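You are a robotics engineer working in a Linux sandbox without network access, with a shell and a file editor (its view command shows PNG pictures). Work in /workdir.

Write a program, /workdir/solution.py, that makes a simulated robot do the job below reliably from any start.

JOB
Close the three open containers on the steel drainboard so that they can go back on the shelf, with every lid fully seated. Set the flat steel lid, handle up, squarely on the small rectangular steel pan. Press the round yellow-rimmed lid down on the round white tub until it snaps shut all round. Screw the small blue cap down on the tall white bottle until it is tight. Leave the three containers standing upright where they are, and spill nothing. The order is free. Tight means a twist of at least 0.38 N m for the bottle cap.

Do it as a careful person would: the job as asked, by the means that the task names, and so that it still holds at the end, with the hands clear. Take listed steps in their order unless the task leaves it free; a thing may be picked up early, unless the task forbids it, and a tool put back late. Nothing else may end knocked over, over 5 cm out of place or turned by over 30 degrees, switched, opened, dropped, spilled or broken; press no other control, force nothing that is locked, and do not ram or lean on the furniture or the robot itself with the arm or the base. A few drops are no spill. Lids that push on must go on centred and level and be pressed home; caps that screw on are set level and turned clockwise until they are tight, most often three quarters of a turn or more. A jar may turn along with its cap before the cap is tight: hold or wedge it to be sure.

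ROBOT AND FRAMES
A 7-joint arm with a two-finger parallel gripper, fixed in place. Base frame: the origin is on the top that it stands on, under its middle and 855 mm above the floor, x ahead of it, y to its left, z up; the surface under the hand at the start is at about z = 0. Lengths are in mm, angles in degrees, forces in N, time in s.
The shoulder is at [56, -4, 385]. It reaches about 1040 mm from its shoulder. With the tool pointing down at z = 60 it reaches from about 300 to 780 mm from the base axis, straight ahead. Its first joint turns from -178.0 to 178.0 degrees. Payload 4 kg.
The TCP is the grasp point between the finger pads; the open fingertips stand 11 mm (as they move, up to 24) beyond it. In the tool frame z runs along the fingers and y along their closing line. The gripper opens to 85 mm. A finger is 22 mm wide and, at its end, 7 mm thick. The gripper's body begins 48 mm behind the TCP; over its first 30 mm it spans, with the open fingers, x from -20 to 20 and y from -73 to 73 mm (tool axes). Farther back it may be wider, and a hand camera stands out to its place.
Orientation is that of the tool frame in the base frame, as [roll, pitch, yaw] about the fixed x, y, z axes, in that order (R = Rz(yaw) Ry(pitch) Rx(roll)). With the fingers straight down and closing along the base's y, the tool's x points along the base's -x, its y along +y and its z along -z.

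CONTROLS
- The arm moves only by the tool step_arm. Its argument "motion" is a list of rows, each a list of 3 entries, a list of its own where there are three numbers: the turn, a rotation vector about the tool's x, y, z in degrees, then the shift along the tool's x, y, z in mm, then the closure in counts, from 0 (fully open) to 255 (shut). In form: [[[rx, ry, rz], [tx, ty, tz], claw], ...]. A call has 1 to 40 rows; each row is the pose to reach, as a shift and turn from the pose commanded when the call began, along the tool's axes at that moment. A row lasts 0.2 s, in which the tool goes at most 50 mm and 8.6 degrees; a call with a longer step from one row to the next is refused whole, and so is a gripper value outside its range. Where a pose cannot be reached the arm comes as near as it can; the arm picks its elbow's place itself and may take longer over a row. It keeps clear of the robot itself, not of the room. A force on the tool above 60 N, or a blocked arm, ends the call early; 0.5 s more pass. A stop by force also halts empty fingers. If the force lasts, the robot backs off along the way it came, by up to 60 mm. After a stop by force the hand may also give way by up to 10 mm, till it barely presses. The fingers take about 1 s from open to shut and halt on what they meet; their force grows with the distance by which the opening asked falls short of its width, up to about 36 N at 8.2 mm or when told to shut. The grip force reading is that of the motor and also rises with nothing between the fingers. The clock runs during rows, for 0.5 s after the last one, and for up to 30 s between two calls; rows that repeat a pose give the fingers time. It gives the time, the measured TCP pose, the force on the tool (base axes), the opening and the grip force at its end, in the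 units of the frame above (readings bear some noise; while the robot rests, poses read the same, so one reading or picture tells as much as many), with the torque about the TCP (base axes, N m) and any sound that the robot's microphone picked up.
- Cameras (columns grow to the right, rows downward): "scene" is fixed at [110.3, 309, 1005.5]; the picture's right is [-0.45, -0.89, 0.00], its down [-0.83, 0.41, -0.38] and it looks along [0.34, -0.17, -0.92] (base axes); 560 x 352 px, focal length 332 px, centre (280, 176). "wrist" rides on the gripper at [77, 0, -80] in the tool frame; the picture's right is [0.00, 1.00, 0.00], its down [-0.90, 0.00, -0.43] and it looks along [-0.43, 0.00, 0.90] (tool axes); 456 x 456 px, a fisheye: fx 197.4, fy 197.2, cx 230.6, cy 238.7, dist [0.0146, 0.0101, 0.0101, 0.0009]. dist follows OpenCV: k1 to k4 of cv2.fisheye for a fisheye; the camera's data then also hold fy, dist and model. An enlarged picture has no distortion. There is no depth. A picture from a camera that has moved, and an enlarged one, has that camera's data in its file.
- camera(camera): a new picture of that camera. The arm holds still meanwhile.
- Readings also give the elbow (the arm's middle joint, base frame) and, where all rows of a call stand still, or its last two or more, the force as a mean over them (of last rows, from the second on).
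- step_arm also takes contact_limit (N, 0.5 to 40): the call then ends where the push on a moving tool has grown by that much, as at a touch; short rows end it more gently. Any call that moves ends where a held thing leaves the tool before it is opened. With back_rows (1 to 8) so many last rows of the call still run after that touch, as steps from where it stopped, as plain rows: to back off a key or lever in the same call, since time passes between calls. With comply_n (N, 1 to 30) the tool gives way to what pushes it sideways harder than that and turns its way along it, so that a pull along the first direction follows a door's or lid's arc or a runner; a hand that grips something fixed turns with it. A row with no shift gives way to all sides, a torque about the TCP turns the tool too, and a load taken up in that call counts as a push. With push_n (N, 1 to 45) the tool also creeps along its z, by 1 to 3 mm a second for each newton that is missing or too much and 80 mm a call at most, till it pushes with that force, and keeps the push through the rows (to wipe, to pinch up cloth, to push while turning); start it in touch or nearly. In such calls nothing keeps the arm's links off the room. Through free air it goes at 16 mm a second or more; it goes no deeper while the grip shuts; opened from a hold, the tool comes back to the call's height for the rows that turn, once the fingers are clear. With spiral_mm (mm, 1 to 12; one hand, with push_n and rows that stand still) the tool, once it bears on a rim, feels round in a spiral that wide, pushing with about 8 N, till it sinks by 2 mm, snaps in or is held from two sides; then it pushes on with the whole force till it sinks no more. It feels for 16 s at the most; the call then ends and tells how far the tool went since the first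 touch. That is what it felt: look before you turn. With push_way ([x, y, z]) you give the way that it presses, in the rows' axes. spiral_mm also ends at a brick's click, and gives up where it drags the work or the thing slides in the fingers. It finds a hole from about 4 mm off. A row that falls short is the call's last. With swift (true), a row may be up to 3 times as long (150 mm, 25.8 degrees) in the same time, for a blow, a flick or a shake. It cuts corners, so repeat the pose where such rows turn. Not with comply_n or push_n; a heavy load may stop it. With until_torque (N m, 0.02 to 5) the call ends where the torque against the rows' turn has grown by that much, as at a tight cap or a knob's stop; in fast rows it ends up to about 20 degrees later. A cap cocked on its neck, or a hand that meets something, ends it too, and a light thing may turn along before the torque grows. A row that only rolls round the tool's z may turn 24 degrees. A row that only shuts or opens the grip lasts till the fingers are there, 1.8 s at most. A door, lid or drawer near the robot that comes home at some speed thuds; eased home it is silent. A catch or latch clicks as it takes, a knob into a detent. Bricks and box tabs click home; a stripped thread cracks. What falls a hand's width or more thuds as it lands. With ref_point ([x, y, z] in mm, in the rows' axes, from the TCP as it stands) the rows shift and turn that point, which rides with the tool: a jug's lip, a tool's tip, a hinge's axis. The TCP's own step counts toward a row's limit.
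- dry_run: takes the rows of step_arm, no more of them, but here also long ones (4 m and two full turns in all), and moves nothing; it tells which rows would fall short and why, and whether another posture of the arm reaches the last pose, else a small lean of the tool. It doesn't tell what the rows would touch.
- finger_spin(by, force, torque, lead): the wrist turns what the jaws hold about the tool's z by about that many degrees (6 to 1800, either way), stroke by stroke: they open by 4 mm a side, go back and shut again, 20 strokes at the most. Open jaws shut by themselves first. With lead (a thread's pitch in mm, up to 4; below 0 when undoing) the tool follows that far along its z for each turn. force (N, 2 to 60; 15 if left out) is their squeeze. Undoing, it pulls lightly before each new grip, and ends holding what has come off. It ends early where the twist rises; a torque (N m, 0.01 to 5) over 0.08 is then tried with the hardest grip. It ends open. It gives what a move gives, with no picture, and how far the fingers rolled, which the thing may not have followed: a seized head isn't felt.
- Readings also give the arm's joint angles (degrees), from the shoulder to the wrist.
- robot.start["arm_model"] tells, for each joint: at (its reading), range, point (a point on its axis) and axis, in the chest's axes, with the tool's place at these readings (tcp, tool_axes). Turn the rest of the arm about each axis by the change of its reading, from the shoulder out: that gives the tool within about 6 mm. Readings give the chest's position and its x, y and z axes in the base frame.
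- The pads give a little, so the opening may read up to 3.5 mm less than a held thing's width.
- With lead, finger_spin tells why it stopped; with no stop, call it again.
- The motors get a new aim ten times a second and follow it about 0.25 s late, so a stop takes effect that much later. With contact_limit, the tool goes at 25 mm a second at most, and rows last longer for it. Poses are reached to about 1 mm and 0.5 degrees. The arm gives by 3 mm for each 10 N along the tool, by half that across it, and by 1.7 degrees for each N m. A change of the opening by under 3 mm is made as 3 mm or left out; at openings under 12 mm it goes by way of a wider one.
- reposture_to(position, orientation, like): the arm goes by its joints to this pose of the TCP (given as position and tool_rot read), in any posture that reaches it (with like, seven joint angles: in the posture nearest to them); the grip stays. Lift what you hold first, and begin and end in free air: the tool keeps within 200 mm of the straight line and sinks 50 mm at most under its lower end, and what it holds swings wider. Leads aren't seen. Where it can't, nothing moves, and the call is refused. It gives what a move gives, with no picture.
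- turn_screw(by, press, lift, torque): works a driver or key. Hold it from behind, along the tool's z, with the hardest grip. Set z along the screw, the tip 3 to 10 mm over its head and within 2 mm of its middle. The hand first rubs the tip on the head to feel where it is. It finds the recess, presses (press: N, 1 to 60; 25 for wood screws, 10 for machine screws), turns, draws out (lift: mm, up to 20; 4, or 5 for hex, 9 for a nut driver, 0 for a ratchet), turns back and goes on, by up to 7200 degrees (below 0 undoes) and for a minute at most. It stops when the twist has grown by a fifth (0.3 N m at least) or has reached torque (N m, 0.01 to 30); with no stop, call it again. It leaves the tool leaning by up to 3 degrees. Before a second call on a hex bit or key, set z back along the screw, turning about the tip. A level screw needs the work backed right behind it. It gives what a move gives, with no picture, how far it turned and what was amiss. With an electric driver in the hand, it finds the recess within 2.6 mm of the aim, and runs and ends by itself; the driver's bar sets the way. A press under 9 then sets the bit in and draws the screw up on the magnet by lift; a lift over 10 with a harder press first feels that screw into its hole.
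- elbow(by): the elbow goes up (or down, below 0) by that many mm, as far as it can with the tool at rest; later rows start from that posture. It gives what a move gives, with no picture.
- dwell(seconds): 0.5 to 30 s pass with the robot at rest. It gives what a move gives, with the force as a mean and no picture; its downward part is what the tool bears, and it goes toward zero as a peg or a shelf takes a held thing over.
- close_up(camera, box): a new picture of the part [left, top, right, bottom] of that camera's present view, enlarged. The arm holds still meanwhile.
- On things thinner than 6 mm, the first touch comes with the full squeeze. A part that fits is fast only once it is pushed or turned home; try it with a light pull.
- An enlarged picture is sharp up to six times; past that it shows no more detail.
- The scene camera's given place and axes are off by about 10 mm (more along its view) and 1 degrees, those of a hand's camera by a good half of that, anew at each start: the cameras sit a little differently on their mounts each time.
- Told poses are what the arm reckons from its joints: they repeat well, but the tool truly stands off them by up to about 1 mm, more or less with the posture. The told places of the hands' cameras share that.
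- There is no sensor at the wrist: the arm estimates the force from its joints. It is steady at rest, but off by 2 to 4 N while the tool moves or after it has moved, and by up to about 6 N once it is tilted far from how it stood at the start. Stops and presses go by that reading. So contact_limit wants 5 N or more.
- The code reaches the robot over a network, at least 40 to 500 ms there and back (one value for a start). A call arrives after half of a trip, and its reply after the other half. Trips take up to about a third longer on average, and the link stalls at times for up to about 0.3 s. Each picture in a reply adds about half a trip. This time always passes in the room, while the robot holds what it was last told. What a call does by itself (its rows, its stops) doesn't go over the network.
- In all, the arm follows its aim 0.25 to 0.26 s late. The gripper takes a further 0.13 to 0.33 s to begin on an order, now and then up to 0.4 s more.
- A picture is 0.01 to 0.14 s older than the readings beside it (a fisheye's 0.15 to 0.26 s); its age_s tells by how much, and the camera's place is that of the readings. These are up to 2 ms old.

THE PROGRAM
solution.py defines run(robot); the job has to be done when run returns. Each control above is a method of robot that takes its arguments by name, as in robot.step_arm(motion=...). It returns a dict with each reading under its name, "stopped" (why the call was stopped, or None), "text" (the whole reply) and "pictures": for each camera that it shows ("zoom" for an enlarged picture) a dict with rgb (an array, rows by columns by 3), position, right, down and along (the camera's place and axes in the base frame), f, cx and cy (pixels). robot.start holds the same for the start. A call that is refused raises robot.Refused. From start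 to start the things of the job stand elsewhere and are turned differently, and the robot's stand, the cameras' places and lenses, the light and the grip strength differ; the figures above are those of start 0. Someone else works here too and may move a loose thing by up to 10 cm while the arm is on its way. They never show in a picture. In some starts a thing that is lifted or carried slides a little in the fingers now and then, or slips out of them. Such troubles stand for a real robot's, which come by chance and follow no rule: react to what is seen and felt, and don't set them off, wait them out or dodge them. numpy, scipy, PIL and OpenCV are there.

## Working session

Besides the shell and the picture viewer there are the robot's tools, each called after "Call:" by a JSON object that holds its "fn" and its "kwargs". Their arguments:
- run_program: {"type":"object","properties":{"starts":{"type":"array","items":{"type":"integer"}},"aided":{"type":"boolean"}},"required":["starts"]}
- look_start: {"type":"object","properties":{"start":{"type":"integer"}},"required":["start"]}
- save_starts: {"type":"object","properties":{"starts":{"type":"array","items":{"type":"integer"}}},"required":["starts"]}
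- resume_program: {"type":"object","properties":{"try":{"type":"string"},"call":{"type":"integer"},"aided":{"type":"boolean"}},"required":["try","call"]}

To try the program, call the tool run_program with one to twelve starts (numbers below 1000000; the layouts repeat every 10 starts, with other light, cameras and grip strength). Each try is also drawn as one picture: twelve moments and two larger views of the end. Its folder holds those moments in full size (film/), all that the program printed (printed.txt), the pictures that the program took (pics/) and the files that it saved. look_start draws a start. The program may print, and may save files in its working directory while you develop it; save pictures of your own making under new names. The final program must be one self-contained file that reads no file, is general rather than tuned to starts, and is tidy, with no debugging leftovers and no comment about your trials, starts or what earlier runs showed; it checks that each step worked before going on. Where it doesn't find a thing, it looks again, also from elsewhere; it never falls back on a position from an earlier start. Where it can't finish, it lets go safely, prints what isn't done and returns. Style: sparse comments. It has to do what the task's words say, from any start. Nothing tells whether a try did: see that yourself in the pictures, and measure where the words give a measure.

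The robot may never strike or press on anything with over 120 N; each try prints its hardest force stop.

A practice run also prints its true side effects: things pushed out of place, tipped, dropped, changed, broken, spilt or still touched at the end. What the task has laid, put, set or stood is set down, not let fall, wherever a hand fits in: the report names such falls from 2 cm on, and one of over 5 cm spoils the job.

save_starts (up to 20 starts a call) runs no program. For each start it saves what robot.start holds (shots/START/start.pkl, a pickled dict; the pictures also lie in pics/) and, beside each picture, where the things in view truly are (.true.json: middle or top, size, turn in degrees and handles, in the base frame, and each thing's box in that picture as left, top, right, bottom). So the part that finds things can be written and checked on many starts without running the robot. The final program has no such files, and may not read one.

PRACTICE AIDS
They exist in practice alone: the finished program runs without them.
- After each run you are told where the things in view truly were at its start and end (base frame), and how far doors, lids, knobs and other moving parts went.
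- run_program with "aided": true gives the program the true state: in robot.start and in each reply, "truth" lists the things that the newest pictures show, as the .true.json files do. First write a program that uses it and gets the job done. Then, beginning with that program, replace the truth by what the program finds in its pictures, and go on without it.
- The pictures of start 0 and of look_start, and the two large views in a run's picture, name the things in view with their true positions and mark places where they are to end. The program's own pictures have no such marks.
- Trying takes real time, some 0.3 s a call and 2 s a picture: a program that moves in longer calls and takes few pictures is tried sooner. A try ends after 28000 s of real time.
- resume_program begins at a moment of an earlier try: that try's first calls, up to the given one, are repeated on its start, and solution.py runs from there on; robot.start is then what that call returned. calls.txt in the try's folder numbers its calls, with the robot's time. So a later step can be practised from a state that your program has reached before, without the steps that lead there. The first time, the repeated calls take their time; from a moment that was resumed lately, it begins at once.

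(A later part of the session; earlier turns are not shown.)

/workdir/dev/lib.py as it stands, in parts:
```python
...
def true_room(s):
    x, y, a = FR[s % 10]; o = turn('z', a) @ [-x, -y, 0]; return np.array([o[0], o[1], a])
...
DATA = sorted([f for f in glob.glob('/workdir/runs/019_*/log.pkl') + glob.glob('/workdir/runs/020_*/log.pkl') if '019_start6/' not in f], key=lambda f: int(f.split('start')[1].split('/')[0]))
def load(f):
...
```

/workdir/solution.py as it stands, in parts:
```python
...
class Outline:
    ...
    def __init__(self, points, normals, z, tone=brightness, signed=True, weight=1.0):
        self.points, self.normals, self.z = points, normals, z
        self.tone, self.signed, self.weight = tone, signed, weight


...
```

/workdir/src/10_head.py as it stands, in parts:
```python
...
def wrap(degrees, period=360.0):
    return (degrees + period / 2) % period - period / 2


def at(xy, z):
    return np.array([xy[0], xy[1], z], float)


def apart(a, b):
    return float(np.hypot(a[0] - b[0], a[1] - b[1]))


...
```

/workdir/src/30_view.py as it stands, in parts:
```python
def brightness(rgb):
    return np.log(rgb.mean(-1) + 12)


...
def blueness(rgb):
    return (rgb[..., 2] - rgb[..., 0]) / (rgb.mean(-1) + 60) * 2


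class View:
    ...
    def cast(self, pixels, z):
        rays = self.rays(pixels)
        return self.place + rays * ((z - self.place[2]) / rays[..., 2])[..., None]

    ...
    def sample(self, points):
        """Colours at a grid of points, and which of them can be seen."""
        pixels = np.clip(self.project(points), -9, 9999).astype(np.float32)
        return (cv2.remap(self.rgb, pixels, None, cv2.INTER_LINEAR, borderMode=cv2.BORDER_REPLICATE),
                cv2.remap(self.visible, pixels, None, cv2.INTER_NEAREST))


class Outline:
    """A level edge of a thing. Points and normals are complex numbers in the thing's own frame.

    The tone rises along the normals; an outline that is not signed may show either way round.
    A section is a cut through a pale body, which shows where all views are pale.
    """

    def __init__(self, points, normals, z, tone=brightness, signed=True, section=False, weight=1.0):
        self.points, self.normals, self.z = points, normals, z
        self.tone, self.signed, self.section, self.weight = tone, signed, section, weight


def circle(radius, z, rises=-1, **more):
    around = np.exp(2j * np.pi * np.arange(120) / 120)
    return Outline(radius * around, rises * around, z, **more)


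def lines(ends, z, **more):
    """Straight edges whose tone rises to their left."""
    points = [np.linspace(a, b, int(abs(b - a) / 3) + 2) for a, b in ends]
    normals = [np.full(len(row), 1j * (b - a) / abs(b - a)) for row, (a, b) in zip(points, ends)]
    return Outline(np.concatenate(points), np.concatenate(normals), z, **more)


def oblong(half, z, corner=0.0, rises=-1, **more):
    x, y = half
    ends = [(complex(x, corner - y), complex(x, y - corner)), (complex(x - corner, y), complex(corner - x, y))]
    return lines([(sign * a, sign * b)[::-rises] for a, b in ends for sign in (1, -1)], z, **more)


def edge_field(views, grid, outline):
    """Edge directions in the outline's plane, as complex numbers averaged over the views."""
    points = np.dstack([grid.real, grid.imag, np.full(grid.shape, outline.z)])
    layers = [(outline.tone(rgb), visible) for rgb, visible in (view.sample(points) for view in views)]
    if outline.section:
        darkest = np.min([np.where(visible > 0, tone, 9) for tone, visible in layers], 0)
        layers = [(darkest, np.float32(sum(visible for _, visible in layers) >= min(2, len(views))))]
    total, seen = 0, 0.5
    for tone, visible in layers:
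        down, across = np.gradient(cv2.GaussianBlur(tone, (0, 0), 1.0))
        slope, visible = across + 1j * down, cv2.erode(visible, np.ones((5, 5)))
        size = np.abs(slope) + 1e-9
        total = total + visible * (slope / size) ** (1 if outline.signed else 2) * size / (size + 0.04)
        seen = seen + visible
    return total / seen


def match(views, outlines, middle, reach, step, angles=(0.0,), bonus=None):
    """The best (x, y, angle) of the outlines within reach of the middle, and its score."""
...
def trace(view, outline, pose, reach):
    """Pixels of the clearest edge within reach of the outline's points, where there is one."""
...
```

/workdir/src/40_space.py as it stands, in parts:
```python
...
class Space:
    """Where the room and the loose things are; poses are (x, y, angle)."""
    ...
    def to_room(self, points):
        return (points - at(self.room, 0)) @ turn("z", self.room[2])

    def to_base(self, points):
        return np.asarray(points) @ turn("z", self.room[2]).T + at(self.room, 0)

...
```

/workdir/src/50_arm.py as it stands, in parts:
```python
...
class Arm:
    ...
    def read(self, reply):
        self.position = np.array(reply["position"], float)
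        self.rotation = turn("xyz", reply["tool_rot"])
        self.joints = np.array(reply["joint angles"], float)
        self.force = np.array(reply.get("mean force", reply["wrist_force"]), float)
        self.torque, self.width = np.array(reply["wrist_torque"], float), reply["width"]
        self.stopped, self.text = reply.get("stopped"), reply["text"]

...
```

```bash
cd /workdir; cat >> src/30_view.py <<'E'
def flanks(views, profile, places):
    """How well a pale upright body with these (radius, height) pairs stands out at each place."""
    total, seen = 0, 0.3 * len(profile)
    for view in views:
        across = 1j * np.exp(1j * np.angle(places - complex(*view.place[:2])))
        for radius, z in profile:
            spots = [places + across * offset for offset in (-radius - 6, 5 - radius, radius - 5, radius + 6)]
            colours, visible = zip(*(view.sample(np.dstack([s.real, s.imag, np.full(s.shape, z)])) for s in spots))
            left, inner_left, inner_right, right = (brightness(rgb) for rgb in colours)
            contrast = np.minimum(inner_left, inner_right) - np.array([left, right])
            total = total + np.min(visible, 0) * np.tanh(contrast / 0.3).mean(0)
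            seen = seen + np.min(visible, 0)
    return total / seen


E
cat > dev/d1.py <<'E'
exec(open('dev/lib.py').read())
BP = [(17, 230), (20, 212), (30, 195), (40, 170), (40, 150), (40, 120), (40, 80), (40, 50), (40, 20)]
for f in DATA:
    s, L, view, eyes = load(f)
    if len(sys.argv) > 1: eyes.error = np.zeros(6)
    V = [view(f'survey{k} wrist') for k in range(6)]
    sp = Space(); sp.room = true_room(s); mid = sp.to_base((-290, 360, 0)); line = f'{s:2d}'
    def on(p):
        r = sp.to_room(np.dstack([p.real, p.imag, 0 * p.real])); return -1. * ((r[..., 0] > 20) | (r[..., 1] < 0) | (r[..., 1] > 700) | (r[..., 0] < -680))
    t = np.arange(-480, 481, 4.); G = complex(*mid[:2]) + t[None] + 1j * t[:, None]
    tr = L['survey5 wrist']['truth']['bottle']
    for VV in (V, V[:3], V[3:], [V[0], V[2], V[4]]):
        S = flanks(VV, BP, G) + on(G); p = G.flat[S.argmax()]
        S2 = S - (np.abs(G - complex(*tr[:2])) < 50); p2 = G.flat[S2.argmax()]
        line += f' | {abs(p - complex(*tr[:2])):3.0f} {S.max():.2f} {S2.max():.2f} {abs(p2 - complex(*tr[:2])):3.0f}'
    print(line, flush=True)
E
(python dev/d1.py > /tmp/a.txt &  python dev/d1.py raw > /tmp/b.txt; wait); cat /tmp/a.txt; echo; cat /tmp/b.txt
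```

```text
 0 |   5 0.39 0.17 551 |   5 0.34 0.26 405 | 406 0.48 0.48 406 |   5 0.34 0.22 410
 1 | 308 0.27 0.27 308 |   1 0.60 0.23 146 | 285 0.43 0.43 285 |   1 0.35 0.24 379
 2 |   4 0.28 0.24 453 |   2 0.30 0.26 401 | 387 0.44 0.44 387 | 402 0.26 0.26 402
 3 |   8 0.55 0.24 545 |   4 0.59 0.24 655 | 346 0.41 0.41 346 |   8 0.49 0.24 655
 4 |   4 0.38 0.19 493 |   4 0.32 0.32 356 | 348 0.44 0.44 348 |   1 0.22 0.21 430
 5 |   3 0.42 0.26 545 |   3 0.35 0.31 375 | 378 0.48 0.48 378 |   7 0.33 0.28 378
 7 |   7 0.40 0.28 426 |   7 0.43 0.37 422 | 386 0.42 0.42 386 | 422 0.37 0.37 422
 8 |   6 0.48 0.25 555 |   6 0.46 0.15 465 |   6 0.43 0.39 194 |   6 0.41 0.17  93
 9 |   4 0.54 0.24 437 |   4 0.55 0.17 525 |   3 0.44 0.30 123 |   5 0.52 0.21 540
10 |   8 0.35 0.20 478 |   8 0.36 0.29 421 | 422 0.40 0.40 422 |   2 0.32 0.23 428
11 | 301 0.42 0.42 301 |   1 0.61 0.21 170 | 298 0.42 0.42 298 |   5 0.39 0.21 329
12 |   4 0.29 0.18 540 |   4 0.29 0.28 412 | 385 0.45 0.45 385 |   4 0.28 0.22 519
13 |   8 0.55 0.22 561 |   8 0.63 0.29 379 |   0 0.40 0.40 350 |   8 0.53 0.26 620
14 |   4 0.34 0.26 554 |   6 0.30 0.30 356 | 370 0.49 0.49 370 |   8 0.29 0.26 554
15 |   7 0.39 0.20 520 |   3 0.34 0.27 403 |   7 0.43 0.39 360 |   7 0.35 0.24 438
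16 |   6 0.41 0.20 491 |   6 0.35 0.25 374 | 409 0.51 0.51 409 |   2 0.37 0.22 351
17 |   8 0.39 0.20 433 |   8 0.41 0.29 390 | 375 0.38 0.38 375 |   8 0.43 0.24 632
18 |   4 0.48 0.14 467 |   4 0.44 0.26 642 |   4 0.45 0.34 198 |   4 0.43 0.26 642
19 |   1 0.50 0.18 548 |   4 0.54 0.21 539 |   1 0.41 0.33 187 |   5 0.49 0.24 527
21 | 318 0.27 0.27 318 |   1 0.56 0.25 154 | 301 0.41 0.41 301 | 192 0.27 0.27 192
28 |   4 0.50 0.22 556 |   4 0.45 0.20 572 |   4 0.48 0.33 194 |   4 0.46 0.20 109
29 |   5 0.45 0.20 653 |   5 0.48 0.24 559 |   3 0.34 0.23 203 |   8 0.46 0.24 559
36 |   6 0.42 0.28 463 |   6 0.36 0.32 385 |   7 0.48 0.38 431 |   6 0.41 0.29 463

 0 |   5 0.39 0.15 549 |   5 0.37 0.27 400 | 413 0.48 0.48 413 |   5 0.32 0.24 487
 1 | 313 0.27 0.27 313 |  11 0.55 0.23 168 | 203 0.43 0.43 203 | 318 0.22 0.22 318
 2 | 453 0.26 0.26 453 | 462 0.28 0.28 462 | 407 0.45 0.45 407 | 462 0.28 0.28 462
 3 |   9 0.42 0.25 406 |   8 0.50 0.25 379 | 338 0.44 0.44 338 |   4 0.37 0.22 703
 4 |   4 0.34 0.21 595 |   4 0.31 0.29 352 | 363 0.45 0.45 363 |   3 0.24 0.22 426
 5 |   3 0.36 0.29 553 |   8 0.36 0.31 375 | 366 0.51 0.51 366 | 553 0.29 0.29 553
 7 | 425 0.26 0.26 425 |   4 0.37 0.29 406 | 386 0.38 0.38 386 | 425 0.24 0.24 425
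 8 |   4 0.49 0.22 465 |   4 0.48 0.22 465 |   9 0.42 0.33 202 |   4 0.39 0.22 465
 9 |   4 0.52 0.23 412 |   1 0.53 0.19 302 |   5 0.46 0.32 214 |   1 0.50 0.19 540
10 |   7 0.26 0.18 590 |   2 0.35 0.30 417 | 417 0.41 0.41 417 | 469 0.25 0.25 469
11 | 303 0.43 0.43 303 |   8 0.49 0.21 172 | 303 0.43 0.43 303 |   6 0.24 0.21 381
12 | 477 0.22 0.22 477 | 416 0.25 0.25 416 | 390 0.45 0.45 390 | 416 0.23 0.23 416
13 |  13 0.46 0.23 401 |  11 0.63 0.32 399 |   4 0.44 0.43 330 |  11 0.47 0.30 396
14 | 551 0.24 0.24 551 |  14 0.33 0.26 364 | 371 0.42 0.42 371 | 456 0.25 0.25 456
15 |   1 0.28 0.18 435 |   9 0.29 0.25 375 | 381 0.38 0.38 381 | 436 0.24 0.24 436
16 |   7 0.40 0.23 475 |   4 0.36 0.27 369 | 413 0.48 0.48 413 |   8 0.41 0.22 345
17 |   5 0.42 0.19 513 |   5 0.42 0.33 390 |   8 0.37 0.35 375 |   5 0.40 0.24 638
18 |   8 0.37 0.22 467 |  10 0.39 0.25 646 |  13 0.45 0.35 207 |  13 0.26 0.25 646
19 |  11 0.30 0.18 608 |  12 0.49 0.22 560 |  12 0.34 0.19 193 |  15 0.25 0.22 560
21 | 408 0.28 0.28 408 |   8 0.54 0.30 314 | 287 0.43 0.43 287 | 314 0.30 0.30 314
28 |   4 0.33 0.21 540 |   8 0.38 0.19 620 |   1 0.44 0.37 169 |   8 0.29 0.19 620
29 |   4 0.32 0.17 686 |  13 0.49 0.28 566 |   6 0.36 0.22 196 |   8 0.50 0.28 566
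36 |   4 0.36 0.21 557 | 373 0.35 0.35 373 |  11 0.48 0.40 429 |   4 0.36 0.31 480
```

```bash
cd /workdir; cat > dev/d1.py <<'E'
exec(open('dev/lib.py').read())
def hull(views, profile, places):
    total = 0
    for radius, z in profile:
        pts = np.dstack([places.real, places.imag, np.full(places.shape, z)])
        layers = [v.sample(pts) for v in views]
        dark = np.min([np.where(vis > 0, rgb.min(-1), 255) for rgb, vis in layers], 0)
        seen = sum(vis for _, vis in layers)
        dark = np.float32(dark / 255 * np.minimum(seen / 3, 1))
        n = int(radius / 4); k = np.float32(np.hypot(*np.mgrid[-n:n+1, -n:n+1]) <= n)
        total = total + cv2.filter2D(dark, -1, k / k.sum())
    return total / len(profile)
BP = [(17, 230), (20, 212), (30, 195), (40, 170), (40, 150), (40, 120), (40, 80), (40, 50), (40, 20)]
O = [circle(17, 225, section=True), circle(29, 200, section=True), circle(40, 170, section=True), circle(40, 140), circle(40, 60)]
for f in DATA:
    s, L, view, eyes = load(f)
    if len(sys.argv) > 1: eyes.error = np.zeros(6)
    V = [view(f'survey{k} wrist') for k in range(6)]
    sp = Space(); sp.room = true_room(s); mid = sp.to_base((-290, 360, 0)); line = f'{s:2d}'
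    def on(p):
        r = sp.to_room(np.dstack([p.real, p.imag, 0 * p.real])); return -1. * ((r[..., 0] > 20) | (r[..., 1] < 0) | (r[..., 1] > 700) | (r[..., 0] < -680))
    t = np.arange(-480, 481, 4.); G = complex(*mid[:2]) + t[None] + 1j * t[:, None]
    tr = L['survey5 wrist']['truth']['bottle']
    H = hull(V, [(16, 222), (28, 195), (36, 170)], G); F = flanks(V, BP, G)
    for S in (H, H + F, H + F - (np.abs(G - complex(*L['survey5 wrist']['truth']['tub'][:2])) < 90)):
        S = S + on(G); p = G.flat[S.argmax()]
        S2 = S - (np.abs(G - complex(*tr[:2])) < 50); p2 = G.flat[S2.argmax()]
        line += f' | {abs(p - complex(*tr[:2])):3.0f} {S.max():.2f} {S2.max():.2f} {abs(p2 - complex(*tr[:2])):3.0f}'
    print(line, flush=True)
E
(python dev/d1.py > /tmp/a.txt &  python dev/d1.py raw > /tmp/b.txt; wait); paste /tmp/a.txt /tmp/b.txt
```

```text
 0 |  17 0.76 0.62 436 |   5 1.13 0.53 539 |   5 1.13 0.53 539	 0 |  17 0.72 0.68 392 |   5 1.10 0.58 379 |   5 1.10 0.58 379
 1 | 481 0.68 0.68 481 |   1 0.67 0.59 145 |   1 0.67 0.59 145	 1 | 455 0.67 0.67 455 | 155 0.63 0.63 155 | 155 0.63 0.63 155
 2 |  11 0.76 0.68 411 |   4 1.02 0.52 527 |   4 1.02 0.52 527	 2 |  15 0.71 0.69 414 |  12 0.88 0.55 400 |  12 0.88 0.55 400
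 3 |   9 0.77 0.73 574 |   8 1.31 0.75 434 |   8 1.31 0.75 434	 3 |   8 0.73 0.63 519 |   9 1.15 0.72 418 |   9 1.15 0.72 418
 4 |  12 0.61 0.57 423 |   4 0.98 0.58 373 |   4 0.98 0.58 373	 4 |  12 0.61 0.59 430 |   4 0.94 0.57 362 |   4 0.94 0.57 362
 5 |   8 0.64 0.54 401 |   3 1.04 0.55 385 |   3 1.04 0.55 385	 5 |   8 0.65 0.64 420 |   3 1.00 0.59 378 |   3 1.00 0.59 378
 7 |  12 0.76 0.70 466 |   7 1.16 0.54 562 |   7 1.16 0.54 562	 7 |  12 0.73 0.68 430 |   3 0.97 0.56 434 |   3 0.97 0.56 434
 8 |  15 0.74 0.58 514 |   6 1.22 0.55 199 |   6 1.22 0.53 564	 8 |   9 0.71 0.63 443 |   4 1.20 0.54 461 |   4 1.20 0.54 461
 9 |   4 0.77 0.58 515 |   4 1.31 0.54 563 |   4 1.31 0.54 563	 9 |   4 0.74 0.54  50 |   1 1.26 0.57 560 |   1 1.26 0.57 560
10 |  14 0.71 0.69 381 |   8 1.06 0.54 393 |   8 1.06 0.54 393	10 |  11 0.72 0.69 400 |   7 0.96 0.62 397 |   7 0.96 0.62 397
11 | 463 0.66 0.66 463 |   1 0.69 0.51 139 |   1 0.69 0.51 139	11 | 438 0.65 0.65 438 |   8 0.63 0.54 143 |   8 0.63 0.54 143
12 |   7 0.77 0.71 438 |   4 1.05 0.56 519 |   4 1.05 0.56 519	12 | 418 0.73 0.73 418 |   7 0.78 0.61 419 |   7 0.78 0.61 419
13 | 574 0.75 0.75 574 |   8 1.19 0.59 428 |   8 1.19 0.59 428	13 |  13 0.67 0.67 538 |  13 1.14 0.66 428 |  13 1.14 0.66 428
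14 |   8 0.67 0.63 427 |   4 1.01 0.60 365 |   4 1.01 0.60 365	14 |   9 0.66 0.56 435 |  14 0.86 0.57 368 |  14 0.86 0.57 368
15 |   7 0.86 0.68 479 |   7 1.24 0.66 395 |   7 1.24 0.66 395	15 |   4 0.80 0.69 433 |   3 1.07 0.56 543 |   3 1.07 0.56 543
16 |  10 0.70 0.69 328 |   6 1.11 0.56 430 |   6 1.11 0.56 430	16 | 316 0.71 0.71 316 |   7 1.09 0.55 289 |   7 1.09 0.55 289
17 |   7 0.80 0.70 426 |   8 1.19 0.59 412 |   8 1.19 0.59 412	17 |   8 0.80 0.72 430 |   5 1.23 0.60 430 |   5 1.23 0.60 430
18 |  13 0.77 0.61 482 |   4 1.23 0.53 204 |   4 1.23 0.49 461	18 |  10 0.73 0.65 471 |   8 1.10 0.53 482 |   8 1.10 0.53 482
19 |   4 0.64 0.55 452 |   1 1.14 0.63 539 |   1 1.14 0.63 539	19 |   8 0.63 0.60 471 |  11 0.92 0.59 528 |  11 0.92 0.59 528
21 | 441 0.47 0.47 441 |   5 0.55 0.51 149 |   5 0.55 0.51 149	21 | 317 0.44 0.44 317 |   8 0.62 0.56 146 |   8 0.62 0.56 146
28 |  23 0.82 0.74  51 |   4 1.28 0.67 195 |   4 1.28 0.59 572	28 |   4 0.79 0.67 508 |   4 1.12 0.54 568 |   4 1.12 0.54 568
29 |   8 0.73 0.51 423 |   5 1.17 0.63 527 |   5 1.17 0.63 527	29 |  10 0.72 0.50  52 |   4 1.02 0.64 539 |   4 1.02 0.64 539
36 |  10 0.84 0.66 302 |   6 1.25 0.50  50 |   6 1.25 0.50  50	36 |   7 0.81 0.73 306 |   4 1.17 0.57 309 |   4 1.17 0.57 309
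```

```bash
cd /workdir; python - <<'E'
s = open('src/30_view.py').read()
a = s.index('def flanks')
s = s[:a] + '''def pale_body(views, profile, places):
    """How well a white body with these (radius, height) pairs, top first, shows at each place."""
    def tones(view, spots, z):
        rgb, visible = view.sample(np.dstack([spots.real, spots.imag, np.full(spots.shape, z)]))
        return np.where(blueness(rgb) > 0.9, 190, rgb.min(-1)) + 12, visible

    flanks, seen, core = 0, 0.3 * len(profile), 0
    for radius, z in profile:
        for view in views:
            across = 1j * np.exp(1j * np.angle(places - complex(*view.place[:2])))
            offsets = (5 - radius, radius - 5, -radius - 6, radius + 6)
            tone, visible = map(np.array, zip(*(tones(view, places + across * offset, z) for offset in offsets)))
            flanks = flanks + visible.min(0) * np.tanh(np.log(tone[:2].min(0) / tone[2:]) / 0.3).mean(0)
            seen = seen + visible.min(0)
    for radius, z in profile[:3]:
        tone, visible = map(np.array, zip(*(tones(view, places, z) for view in views)))
        darkest = np.where(visible > 0, tone, 255).min(0) * np.minimum(visible.sum(0) / min(3, len(views)), 1)
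        size = int(1.4 * radius / abs(places[0, 1] - places[0, 0])) | 1
        core = core + cv2.blur(np.float32(darkest), (size, size)) / 255 / 3
    return flanks / seen + core


'''
s = s.replace("    A section is a cut through a pale body, which shows where all views are pale.\n", "").replace(" section=False,", "").replace("self.tone, self.signed, self.section, self.weight = tone, signed, section, weight", "self.tone, self.signed, self.weight = tone, signed, weight")
a = s.index('    layers = [(outline.tone'); b = s.index('        size = np.abs(slope)')
s = s[:a] + '''    total, seen = 0, 0.5
    for view in views:
        rgb, visible = view.sample(points)
        down, across = np.gradient(cv2.GaussianBlur(outline.tone(rgb), (0, 0), 1.0))
        slope, visible = across + 1j * down, cv2.erode(visible, np.ones((5, 5)))
''' + s[b:]
open('src/30_view.py', 'w').write(s)
E
cat > dev/d1.py <<'E'
exec(open('dev/lib.py').read())
O = dict(
 tub=([circle(55, 107)], (0,), [(55, 105), (54, 90), (53, 70), (51, 40), (49, 15)]),
 bottle=([circle(17, 238), circle(40, 170)], (0,), [(17, 222), (29, 195), (40, 170), (40, 140), (40, 110), (40, 80), (40, 50), (40, 20)]),
 pan=([oblong((88, 81), 65, 18, signed=False), oblong((77.5, 70.5), 65, 14, signed=False), oblong((77.5, 70.5), 65, 14, rises=1)], np.arange(0, 180, 6), None))
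for f in DATA:
    s, L, view, eyes = load(f)
    if len(sys.argv) > 1: eyes.error = np.zeros(6)
    V = [view(f'survey{k} wrist') for k in range(6)]
    sp = Space(); sp.room = true_room(s); mid = sp.to_base((-290, 360, 0)); line = f'{s:2d}'
    for n, (o, ang, prof) in O.items():
        tr = L['survey5 wrist']['truth'][n]; memo = {}
        def on(p):
            if not memo:
                r = sp.to_room(np.dstack([p.real, p.imag, 0 * p.real])); memo[0] = -2. * ((r[..., 0] > 20) | (r[..., 1] < 0) | (r[..., 1] > 700) | (r[..., 0] < -680)) + (pale_body(V, prof, p) if prof else 0)
            return memo[0]
        p, sc = match(V, o, mid, 480, 5, ang, on)
        p2, sc2 = match(V, o, mid, 480, 5, ang, lambda q: on(q) - 2 * (np.abs(q - complex(*tr[:2])) < 50))
        line += f' | {n} {apart(p, tr):3.0f} ' + (f'{wrap(p[2] - tr[2], 180):3.0f} ' if len(ang) > 1 else '') + f'{sc:.2f} {sc2:.2f} {apart(p2, tr):3.0f}'
    print(line, flush=True)
E
(python dev/d1.py > /tmp/a.txt &  python dev/d1.py raw > /tmp/b.txt; wait); paste /tmp/a.txt /tmp/b.txt
```

```text
 0 | tub   4 1.53 0.77 223 | bottle   3 1.64 0.77 407 | pan   7   1 0.39 0.21 169	 0 | tub   3 1.57 0.78 205 | bottle   3 1.53 0.79 508 | pan   7   1 0.32 0.21 608
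 1 | tub   4 1.67 0.74  51 | bottle   4 0.88 0.82 143 | pan   4   1 0.36 0.27 169	 1 | tub   8 1.35 0.74  71 | bottle 148 0.86 0.86 148 | pan   3   1 0.35 0.26 169
 2 | tub   3 1.63 0.69 205 | bottle   3 1.34 0.81 530 | pan   3   0 0.39 0.20 576	 2 | tub  13 1.48 0.65 398 | bottle  11 1.18 0.86 400 | pan   6 -90 0.24 0.20 586
 3 | tub   5 1.59 0.87 225 | bottle   5 1.68 1.07 432 | pan   2  -2 0.41 0.20 168	 3 | tub   5 1.42 0.86 226 | bottle   6 1.67 0.99 422 | pan  16  -2 0.23 0.20 513
 4 | tub   6 1.41 0.70 313 | bottle   7 1.17 0.81 371 | pan   4  -3 0.45 0.19 464	 4 | tub   6 1.42 0.74 313 | bottle   2 1.20 0.76 364 | pan   4   3 0.39 0.20 454
 5 | tub   4 1.77 0.78 218 | bottle   6 1.42 0.81 383 | pan   2  -2 0.40 0.23 159	 5 | tub   4 1.56 0.79 218 | bottle   2 1.31 0.84 380 | pan   3  -2 0.41 0.24 162
 7 | tub   7 1.76 0.87  59 | bottle   5 1.43 0.81 552 | pan   7  -1 0.38 0.20 549	 7 | tub   6 1.59 0.88 149 | bottle   5 1.24 0.74 552 | pan  11  -1 0.34 0.22 160
 8 | tub   3 1.84 0.93 213 | bottle   7 1.64 0.75 560 | pan   5   2 0.39 0.20 559	 8 | tub   3 1.52 0.86 194 | bottle   5 1.64 0.72 595 | pan  10  -4 0.26 0.21 531
 9 | tub   1 1.64 0.85 228 | bottle   3 1.67 0.81 561 | pan   3  -2 0.47 0.20 457	 9 | tub   4 1.53 0.88 226 | bottle   3 1.56 0.74 553 | pan   9  -2 0.28 0.19 435
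10 | tub   3 1.59 0.79 198 | bottle   5 1.44 0.69  50 | pan   6   1 0.38 0.23 162	10 | tub   4 1.51 0.75 202 | bottle   4 1.35 0.76 526 | pan   2   1 0.36 0.23 619
11 | tub   4 1.64 0.73  71 | bottle   3 0.94 0.81 145 | pan   4   1 0.37 0.24 167	11 | tub   3 1.59 0.65  51 | bottle  11 0.85 0.82 141 | pan   4   1 0.35 0.24 169
12 | tub   3 1.71 0.76 203 | bottle   5 1.42 0.81 516 | pan   3   0 0.38 0.19 152	12 | tub   8 1.35 0.68 246 | bottle  14 1.12 0.81  51 | pan  11   0 0.27 0.19 580
13 | tub   5 1.50 0.86 222 | bottle   6 1.48 0.91 428 | pan   2  -2 0.41 0.20 162	13 | tub  10 1.30 0.75 265 | bottle   6 1.46 0.98 430 | pan  11  -2 0.30 0.21 529
14 | tub   2 1.48 0.65 304 | bottle   4 1.40 0.84 364 | pan   4  -3 0.42 0.20 154	14 | tub   6 1.24 0.58 317 | bottle  11 1.22 0.78 368 | pan   9   3 0.34 0.19 159
15 | tub   4 1.84 0.91 218 | bottle   2 1.58 0.90 399 | pan   2  -2 0.42 0.25 161	15 | tub   4 1.73 0.86 218 | bottle   2 1.50 0.80 391 | pan   9  -2 0.27 0.21 410
16 | tub   9 1.32 0.88 165 | bottle   6 1.48 0.81 341 | pan   6  -1 0.35 0.25 164	16 | tub   6 1.49 0.90 164 | bottle   7 1.43 0.84 336 | pan   5  -1 0.35 0.23 164
17 | tub   7 1.83 0.90 175 | bottle   5 1.57 0.80 538 | pan   3  -1 0.36 0.22 576	17 | tub   2 1.80 0.88 158 | bottle   8 1.52 0.80 542 | pan   2  -1 0.37 0.22 587
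18 | tub   5 1.81 0.94 208 | bottle   5 1.56 0.68 570 | pan   5   2 0.39 0.20 576	18 | tub   9 1.55 0.93 192 | bottle   7 1.48 0.72 561 | pan  12   2 0.29 0.20 574
19 | tub   3 1.60 0.78 400 | bottle   4 1.54 0.79 531 | pan   6  -2 0.44 0.19 474	19 | tub   8 1.45 0.77 381 | bottle  11 1.31 0.88 532 | pan   5  -2 0.40 0.20 461
21 | tub   4 1.80 0.73  71 | bottle   3 0.80 0.77 155 | pan   3   1 0.40 0.28 165	21 | tub   6 1.48 0.69  54 | bottle   7 0.86 0.85 144 | pan   4   1 0.34 0.25 165
28 | tub   3 1.88 1.15 191 | bottle   5 1.45 0.76 196 | pan   5   2 0.37 0.23 566	28 | tub   5 1.50 1.13 188 | bottle   0 1.33 0.81  53 | pan  14   2 0.26 0.23 554
29 | tub   1 1.63 0.78 209 | bottle   4 1.51 0.84 533 | pan   6  -2 0.45 0.19  52	29 | tub   4 1.35 0.81 338 | bottle   7 1.35 0.81 526 | pan   6  -2 0.31 0.18 365
36 | tub   4 1.55 0.84 154 | bottle   6 1.65 0.66 439 | pan   3  -1 0.40 0.22 149	36 | tub   6 1.70 0.86 175 | bottle   4 1.62 0.68 428 | pan  13  89 0.29 0.20 546
```

```bash
cd /workdir; cat >> src/30_view.py <<'E'
def offsets_from(outline, pose, points):
    """How far the points lie off the outline, along its normals."""
    local = (points[:, 0] + 1j * points[:, 1] - complex(*pose[:2])) * np.exp(-1j * np.radians(pose[2]))
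    nearest = np.abs(local[:, None] - outline.points).argmin(1)
    return ((local - outline.points[nearest]) * np.conj(outline.normals[nearest])).real


def fit(view, outlines, pose, reach=2.5):
    """Refines a pose; also gives the share of the outlines that was found in place."""
    edges = [view.cast(trace(view, outline, pose, reach), outline.z) for outline in outlines]

    def misses(guess):
        return np.concatenate([offsets_from(*pair) for pair in zip(outlines, [guess] * len(edges), edges)]
                              + [(guess - pose) * 0.03])

    result = least_squares(misses, pose, loss="cauchy", f_scale=0.7)
    return result.x, (np.abs(result.fun[:-3]) < 1.2).sum() / sum(len(outline.points) for outline in outlines)


E
cat > dev/d3.py <<'E'
exec(open('dev/lib.py').read())
s, L, view, eyes = load([f for f in DATA if 'start19/' in f][0])
last = None
for t, e in L.items():
    if e['truth']['tub'] is not None and (last is None or apart(last, e['truth']['tub']) > 5): print(t, e['truth']['tub'], e['position']); last = e['truth']['tub']
ims = []
for n, z, R in (('bottle', 238, 32), ('tub', 107, 65), ('cap', 18, 30)):
    row = []; prof = []
    for f in DATA[:16:2]:
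        s, L, view, eyes = load(f); v = view(n + ' zoom', False); t = L[n + ' zoom']['truth'][n]
        X, Y = np.meshgrid(np.linspace(-R, R, 240), np.linspace(R, -R, 240))
        im, _ = v.sample(np.dstack([X, Y, np.full(X.shape, z)]) + at(t, 0)); row.append(im)
        rr = np.arange(R * .3, R, .5); G = rr[None] * np.exp(2j * np.pi * np.arange(90) / 90)[:, None]
        prof.append(v.sample(np.dstack([G.real, G.imag, np.full(G.shape, z)]) + at(t, 0))[0].mean((0, 2)))
    ims.append(np.hstack(row)); g = np.diff(np.mean(prof, 0)); print(n, [(round(r + .25, 1), round(x)) for r, x in zip(rr, g) if abs(x) > 4], 'dist', v.place[2] - z)
Image.fromarray(np.uint8(np.vstack(ims))).save('/tmp/m.png')
E
python dev/d3.py | sed 's/np.float64//g'
```

```text
start wrist [ 383. -192.  167.] [ 442.3 -316.9  349.5]
survey0 wrist [ 426. -243.  164.] [403.1  24.9 400. ]
bottle [((12.4), 5), ((12.8), 25), ((13.4), 40), ((13.8), 32), ((14.4), 29), ((14.8), 5), ((15.4), 6), ((15.8), 13), ((16.4), 17), ((17.8), -6), ((18.4), -8), ((25.8), -5), ((26.4), -12), ((26.8), -19), ((27.4), -12), ((27.8), -11), ((28.4), -9), ((28.8), -7)] dist 137.50606882165079
tub [((43.8), 4), ((44.2), 5), ((44.8), 5), ((45.2), 5), ((45.8), 4), ((53.2), 4), ((53.8), 11), ((54.2), 7), ((54.8), -17), ((55.2), -43), ((55.8), -28), ((56.2), -8)] dist 207.41200667237638
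cap [((21.8), -10), ((22.2), 5)] dist 197.9002678359385
```

View /tmp/m.png

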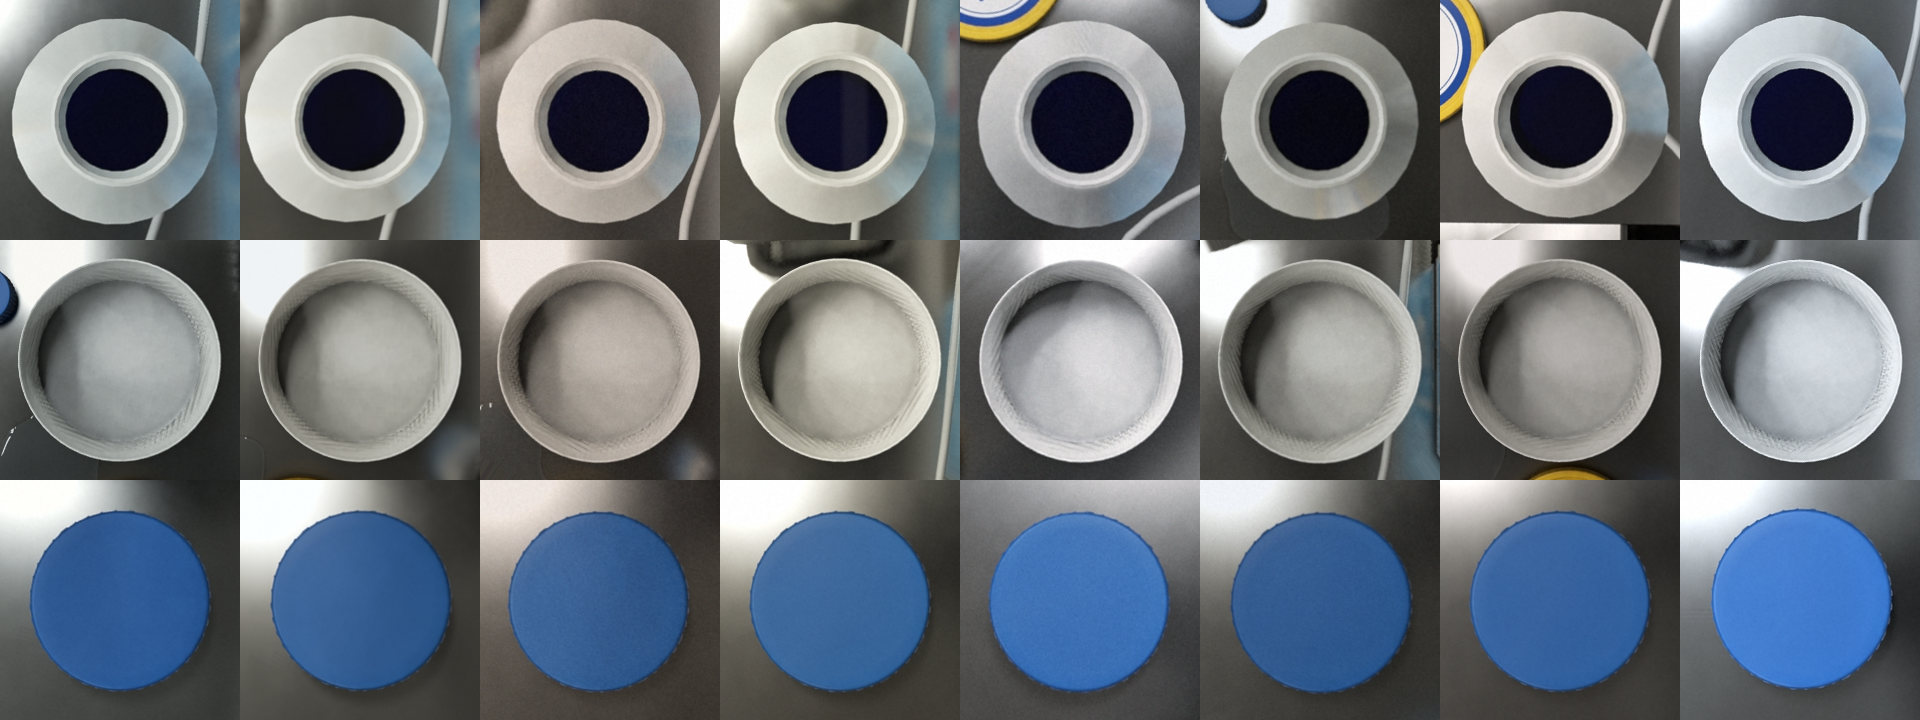

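```bash
cd /workdir; cat > dev/d4.py <<'E'
exec(open('dev/lib.py').read())
O = dict(
 bottle=[circle(16, 214, 1), circle(40, 172)], tub=[circle(55.2, 107)], cap=[circle(22.4, 18, tone=blueness)],
 pan=[oblong((88, 81), 65, 20, signed=False), oblong((77.5, 70.5), 65, 16, rises=1)],
 plate=[oblong((87, 80), 3.5, signed=False), lines([(-28 + 4j, 28 + 4j), (28 - 4j, -28 - 4j)], 31, weight=.3)])
rng = np.random.default_rng(1); E = {n: [] for n in O}
for f in DATA:
    s, L, view, eyes = load(f); line = f'{s:2d}'
    for n, o in O.items():
        v = view(n + ' zoom'); tr = L[n + ' zoom']['truth'][n]
        g = tr + [*rng.uniform(-12, 12, 2), rng.uniform(-4, 4)]
        ang = [0] if n in ('bottle', 'tub', 'cap') else [g[2] + a + b for a in np.arange(-9, 9.1, 1.5) for b in (0, 90)]
        p, sc = match([v], o, g, 30, 1.5, ang)
        q, share = fit(v, o, p)
        e = q - tr; e[2] = wrap(e[2], 180) * (len(ang) > 1); E[n].append(e)
        line += f' | {n} {e[0]:4.1f} {e[1]:4.1f} {e[2]:4.1f} {sc:.2f} {share:.2f}'
        wrong = []
        for m in O:
            if m != n:
                v2 = view(m + ' zoom'); g2 = L[m + ' zoom']['truth'][m]
                if s < 8: p, sc = match([v2], o, g2, 30, 1.5, ang[::2]); wrong.append(fit(v2, o, p)[1])
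        if wrong: line += f' ({max(wrong):.2f})'
    print(line, flush=True)
for n in E: print(n, np.mean(E[n], 0), np.std(E[n], 0))
E
python dev/d4.py
```

```text
 0 | bottle -0.4  0.3  0.0 0.58 0.96 (0.28) | tub -0.4  0.0  0.0 0.39 0.77 (0.53) | cap -0.0 -0.2  0.0 0.61 1.00 (0.25) | pan -0.3 -0.2 -0.0 0.44 0.89 (0.41) | plate  0.4 -0.5  0.2 0.36 0.91 (0.57)
 1 | bottle  0.4 -0.3 -0.0 0.51 0.85 (0.30) | tub  0.0  0.0 -0.0 0.37 0.79 (0.78) | cap -0.7 -0.0 -0.0 0.61 1.00 (0.29) | pan  0.2  0.4 -0.3 0.45 0.87 (0.21) | plate -0.1 -0.9  0.5 0.41 0.85 (0.31)
 2 | bottle -0.3 -0.2 -0.0 0.58 0.95 (0.28) | tub -0.1 -0.3 -0.0 0.38 0.79 (0.50) | cap  0.2 -0.2 -0.0 0.61 1.00 (0.28) | pan -0.0 -0.2 -0.7 0.47 0.94 (0.23) | plate  0.4 -0.2 -0.7 0.46 0.93 (0.26)
 3 | bottle -1.2 -0.7 -0.0 0.57 0.98 (0.28) | tub -0.6 -1.0  0.0 0.43 0.82 (0.45) | cap -0.3 -1.1 -0.0 0.61 1.00 (0.36) | pan -0.7 -1.0 -0.5 0.46 0.91 (0.33) | plate  0.4 -1.4  0.3 0.44 0.94 (0.30)
 4 | bottle -0.5 -0.5 -0.0 0.58 0.97 (0.27) | tub -0.7 -0.7  0.0 0.38 0.78 (0.54) | cap -0.5 -0.4  0.0 0.61 1.00 (0.26) | pan -0.5 -1.3 -0.1 0.46 0.89 (0.25) | plate  0.0 -1.4  0.4 0.42 0.93 (0.26)
 5 | bottle -0.2 -0.1 -0.0 0.56 0.92 (0.34) | tub -0.6 -0.1  0.0 0.42 0.82 (0.88) | cap -0.5 -0.5 -0.0 0.61 1.00 (0.36) | pan -0.7 -0.6 -0.6 0.43 0.85 (0.30) | plate -0.1 -0.9  0.1 0.40 0.92 (0.28)
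 7 | bottle -0.4  0.2 -0.0 0.58 0.95 (0.33) | tub -0.3 -0.0 -0.0 0.44 0.86 (0.93) | cap -0.1 -0.4  0.0 0.61 1.00 (0.27) | pan -0.1  0.0  0.3 0.43 0.88 (0.38) | plate  0.7 -0.3  0.1 0.44 0.96 (0.46)
 8 | bottle -0.1  0.5 -0.0 0.58 0.98 | tub -0.4 -0.1 -0.0 0.39 0.79 | cap -0.1 -0.3 -0.0 0.61 1.00 | pan -1.1 -0.0  0.1 0.46 0.84 | plate -0.3 -1.9 -0.4 0.44 0.93
 9 | bottle  0.7 -0.2 -0.0 0.59 0.95 | tub  0.5 -0.5  0.0 0.39 0.79 | cap -0.2 -0.5 -0.0 0.61 1.00 | pan -0.4  0.5 -0.8 0.45 0.89 | plate -0.0 -0.3  0.2 0.45 0.94
10 | bottle -0.1  0.2 -0.0 0.58 0.94 | tub  0.1  0.8  0.0 0.39 0.80 | cap -0.2  1.0  0.0 0.61 1.00 | pan -0.3  0.1  0.6 0.43 0.91 | plate -0.0  0.5  0.9 0.35 0.91
11 | bottle -0.3 -0.1 -0.0 0.52 0.85 | tub -0.1 -0.9 -0.0 0.37 0.81 | cap  0.3 -0.7 -0.0 0.61 1.00 | pan  0.4 -0.5 -0.1 0.45 0.93 | plate  1.0 -0.7  0.8 0.43 0.91
12 | bottle -0.2 -0.9  0.0 0.58 0.97 | tub  0.2 -0.5 -0.0 0.40 0.81 | cap  0.3 -0.5  0.0 0.61 1.00 | pan  0.2 -0.9 -1.1 0.47 0.94 | plate  0.9 -0.7 -0.9 0.45 0.93
13 | bottle -0.5  0.2  0.0 0.58 0.95 | tub -0.1 -0.3  0.0 0.42 0.82 | cap -0.0 -0.3  0.0 0.61 1.00 | pan  0.0 -0.8 -0.8 0.47 0.90 | plate  0.3 -0.7 -0.2 0.44 0.92
14 | bottle  1.0 -0.2 -0.0 0.55 0.93 | tub  0.7  0.4  0.0 0.38 0.76 | cap  0.8  0.3  0.0 0.61 1.00 | pan  1.3  0.2 -0.6 0.48 0.93 | plate  0.8  1.0 -0.1 0.37 0.93
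15 | bottle  0.4 -0.2 -0.0 0.58 0.98 | tub  0.5 -0.5  0.0 0.42 0.81 | cap  0.4  0.2  0.0 0.61 1.00 | pan -0.0 -0.2 -0.2 0.44 0.86 | plate  0.7  0.4  0.2 0.38 0.93
16 | bottle -0.7  0.3  0.0 0.57 0.88 | tub -0.3 -0.1 -0.0 0.39 0.79 | cap -0.5  0.1  0.0 0.61 1.00 | pan -0.7 -0.0  0.3 0.45 0.87 | plate -0.0 -0.6 -0.2 0.41 0.91
17 | bottle -0.4  0.4 -0.0 0.58 0.97 | tub -0.2  0.3  0.0 0.45 0.86 | cap -0.1 -0.3  0.0 0.61 1.00 | pan -0.3  0.1  0.2 0.43 0.90 | plate -0.2  0.2  0.2 0.43 0.98
18 | bottle  0.2  0.8 -0.0 0.59 0.98 | tub -0.4  0.8 -0.0 0.40 0.78 | cap  0.1 -0.1 -0.0 0.61 1.00 | pan -0.8  0.4  0.8 0.44 0.89 | plate -0.2 -0.9  0.3 0.43 0.96
19 | bottle  0.1 -1.0  0.0 0.60 1.00 | tub -0.1 -0.8  0.0 0.42 0.82 | cap  0.3 -0.1 -0.0 0.61 1.00 | pan -0.0  0.3 -0.6 0.45 0.90 | plate -0.1 -0.2  0.4 0.46 0.98
21 | bottle -0.0 -0.1 -0.0 0.55 0.87 | tub  0.3 -0.0 -0.0 0.36 0.78 | cap  0.3  0.3  0.0 0.61 1.00 | pan  0.8  0.2  0.5 0.45 0.91 | plate  0.7  0.4  1.2 0.42 0.96
28 | bottle  0.0  0.6  0.0 0.57 0.97 | tub -0.3  0.3 -0.0 0.39 0.79 | cap  0.1 -0.3 -0.0 0.61 1.00 | pan -0.8  0.6  0.0 0.44 0.86 | plate -0.1 -1.0 -0.5 0.38 0.80
29 | bottle  0.7 -0.1  0.0 0.56 0.91 | tub  0.3  0.1  0.0 0.38 0.75 | cap  0.0 -0.9 -0.0 0.61 1.00 | pan -0.6  0.8 -0.2 0.45 0.89 | plate -0.3  0.3  0.9 0.48 0.98
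36 | bottle  0.3 -0.1  0.0 0.58 0.93 | tub  0.5 -0.4 -0.0 0.39 0.77 | cap -0.2  0.1 -0.0 0.61 1.00 | pan  0.1  0.0 -0.2 0.45 0.92 | plate  0.3 -0.3 -0.6 0.41 0.91
bottle [-0.07 -0.05  0.  ] [0.49 0.43 0.  ]
tub [-0.07 -0.16  0.  ] [0.39 0.47 0.  ]
cap [-0.03 -0.21  0.  ] [0.35 0.44 0.  ]
pan [-0.18 -0.09 -0.18] [0.55 0.52 0.48]
plate [ 0.21 -0.44  0.13] [0.41 0.69 0.53]
```

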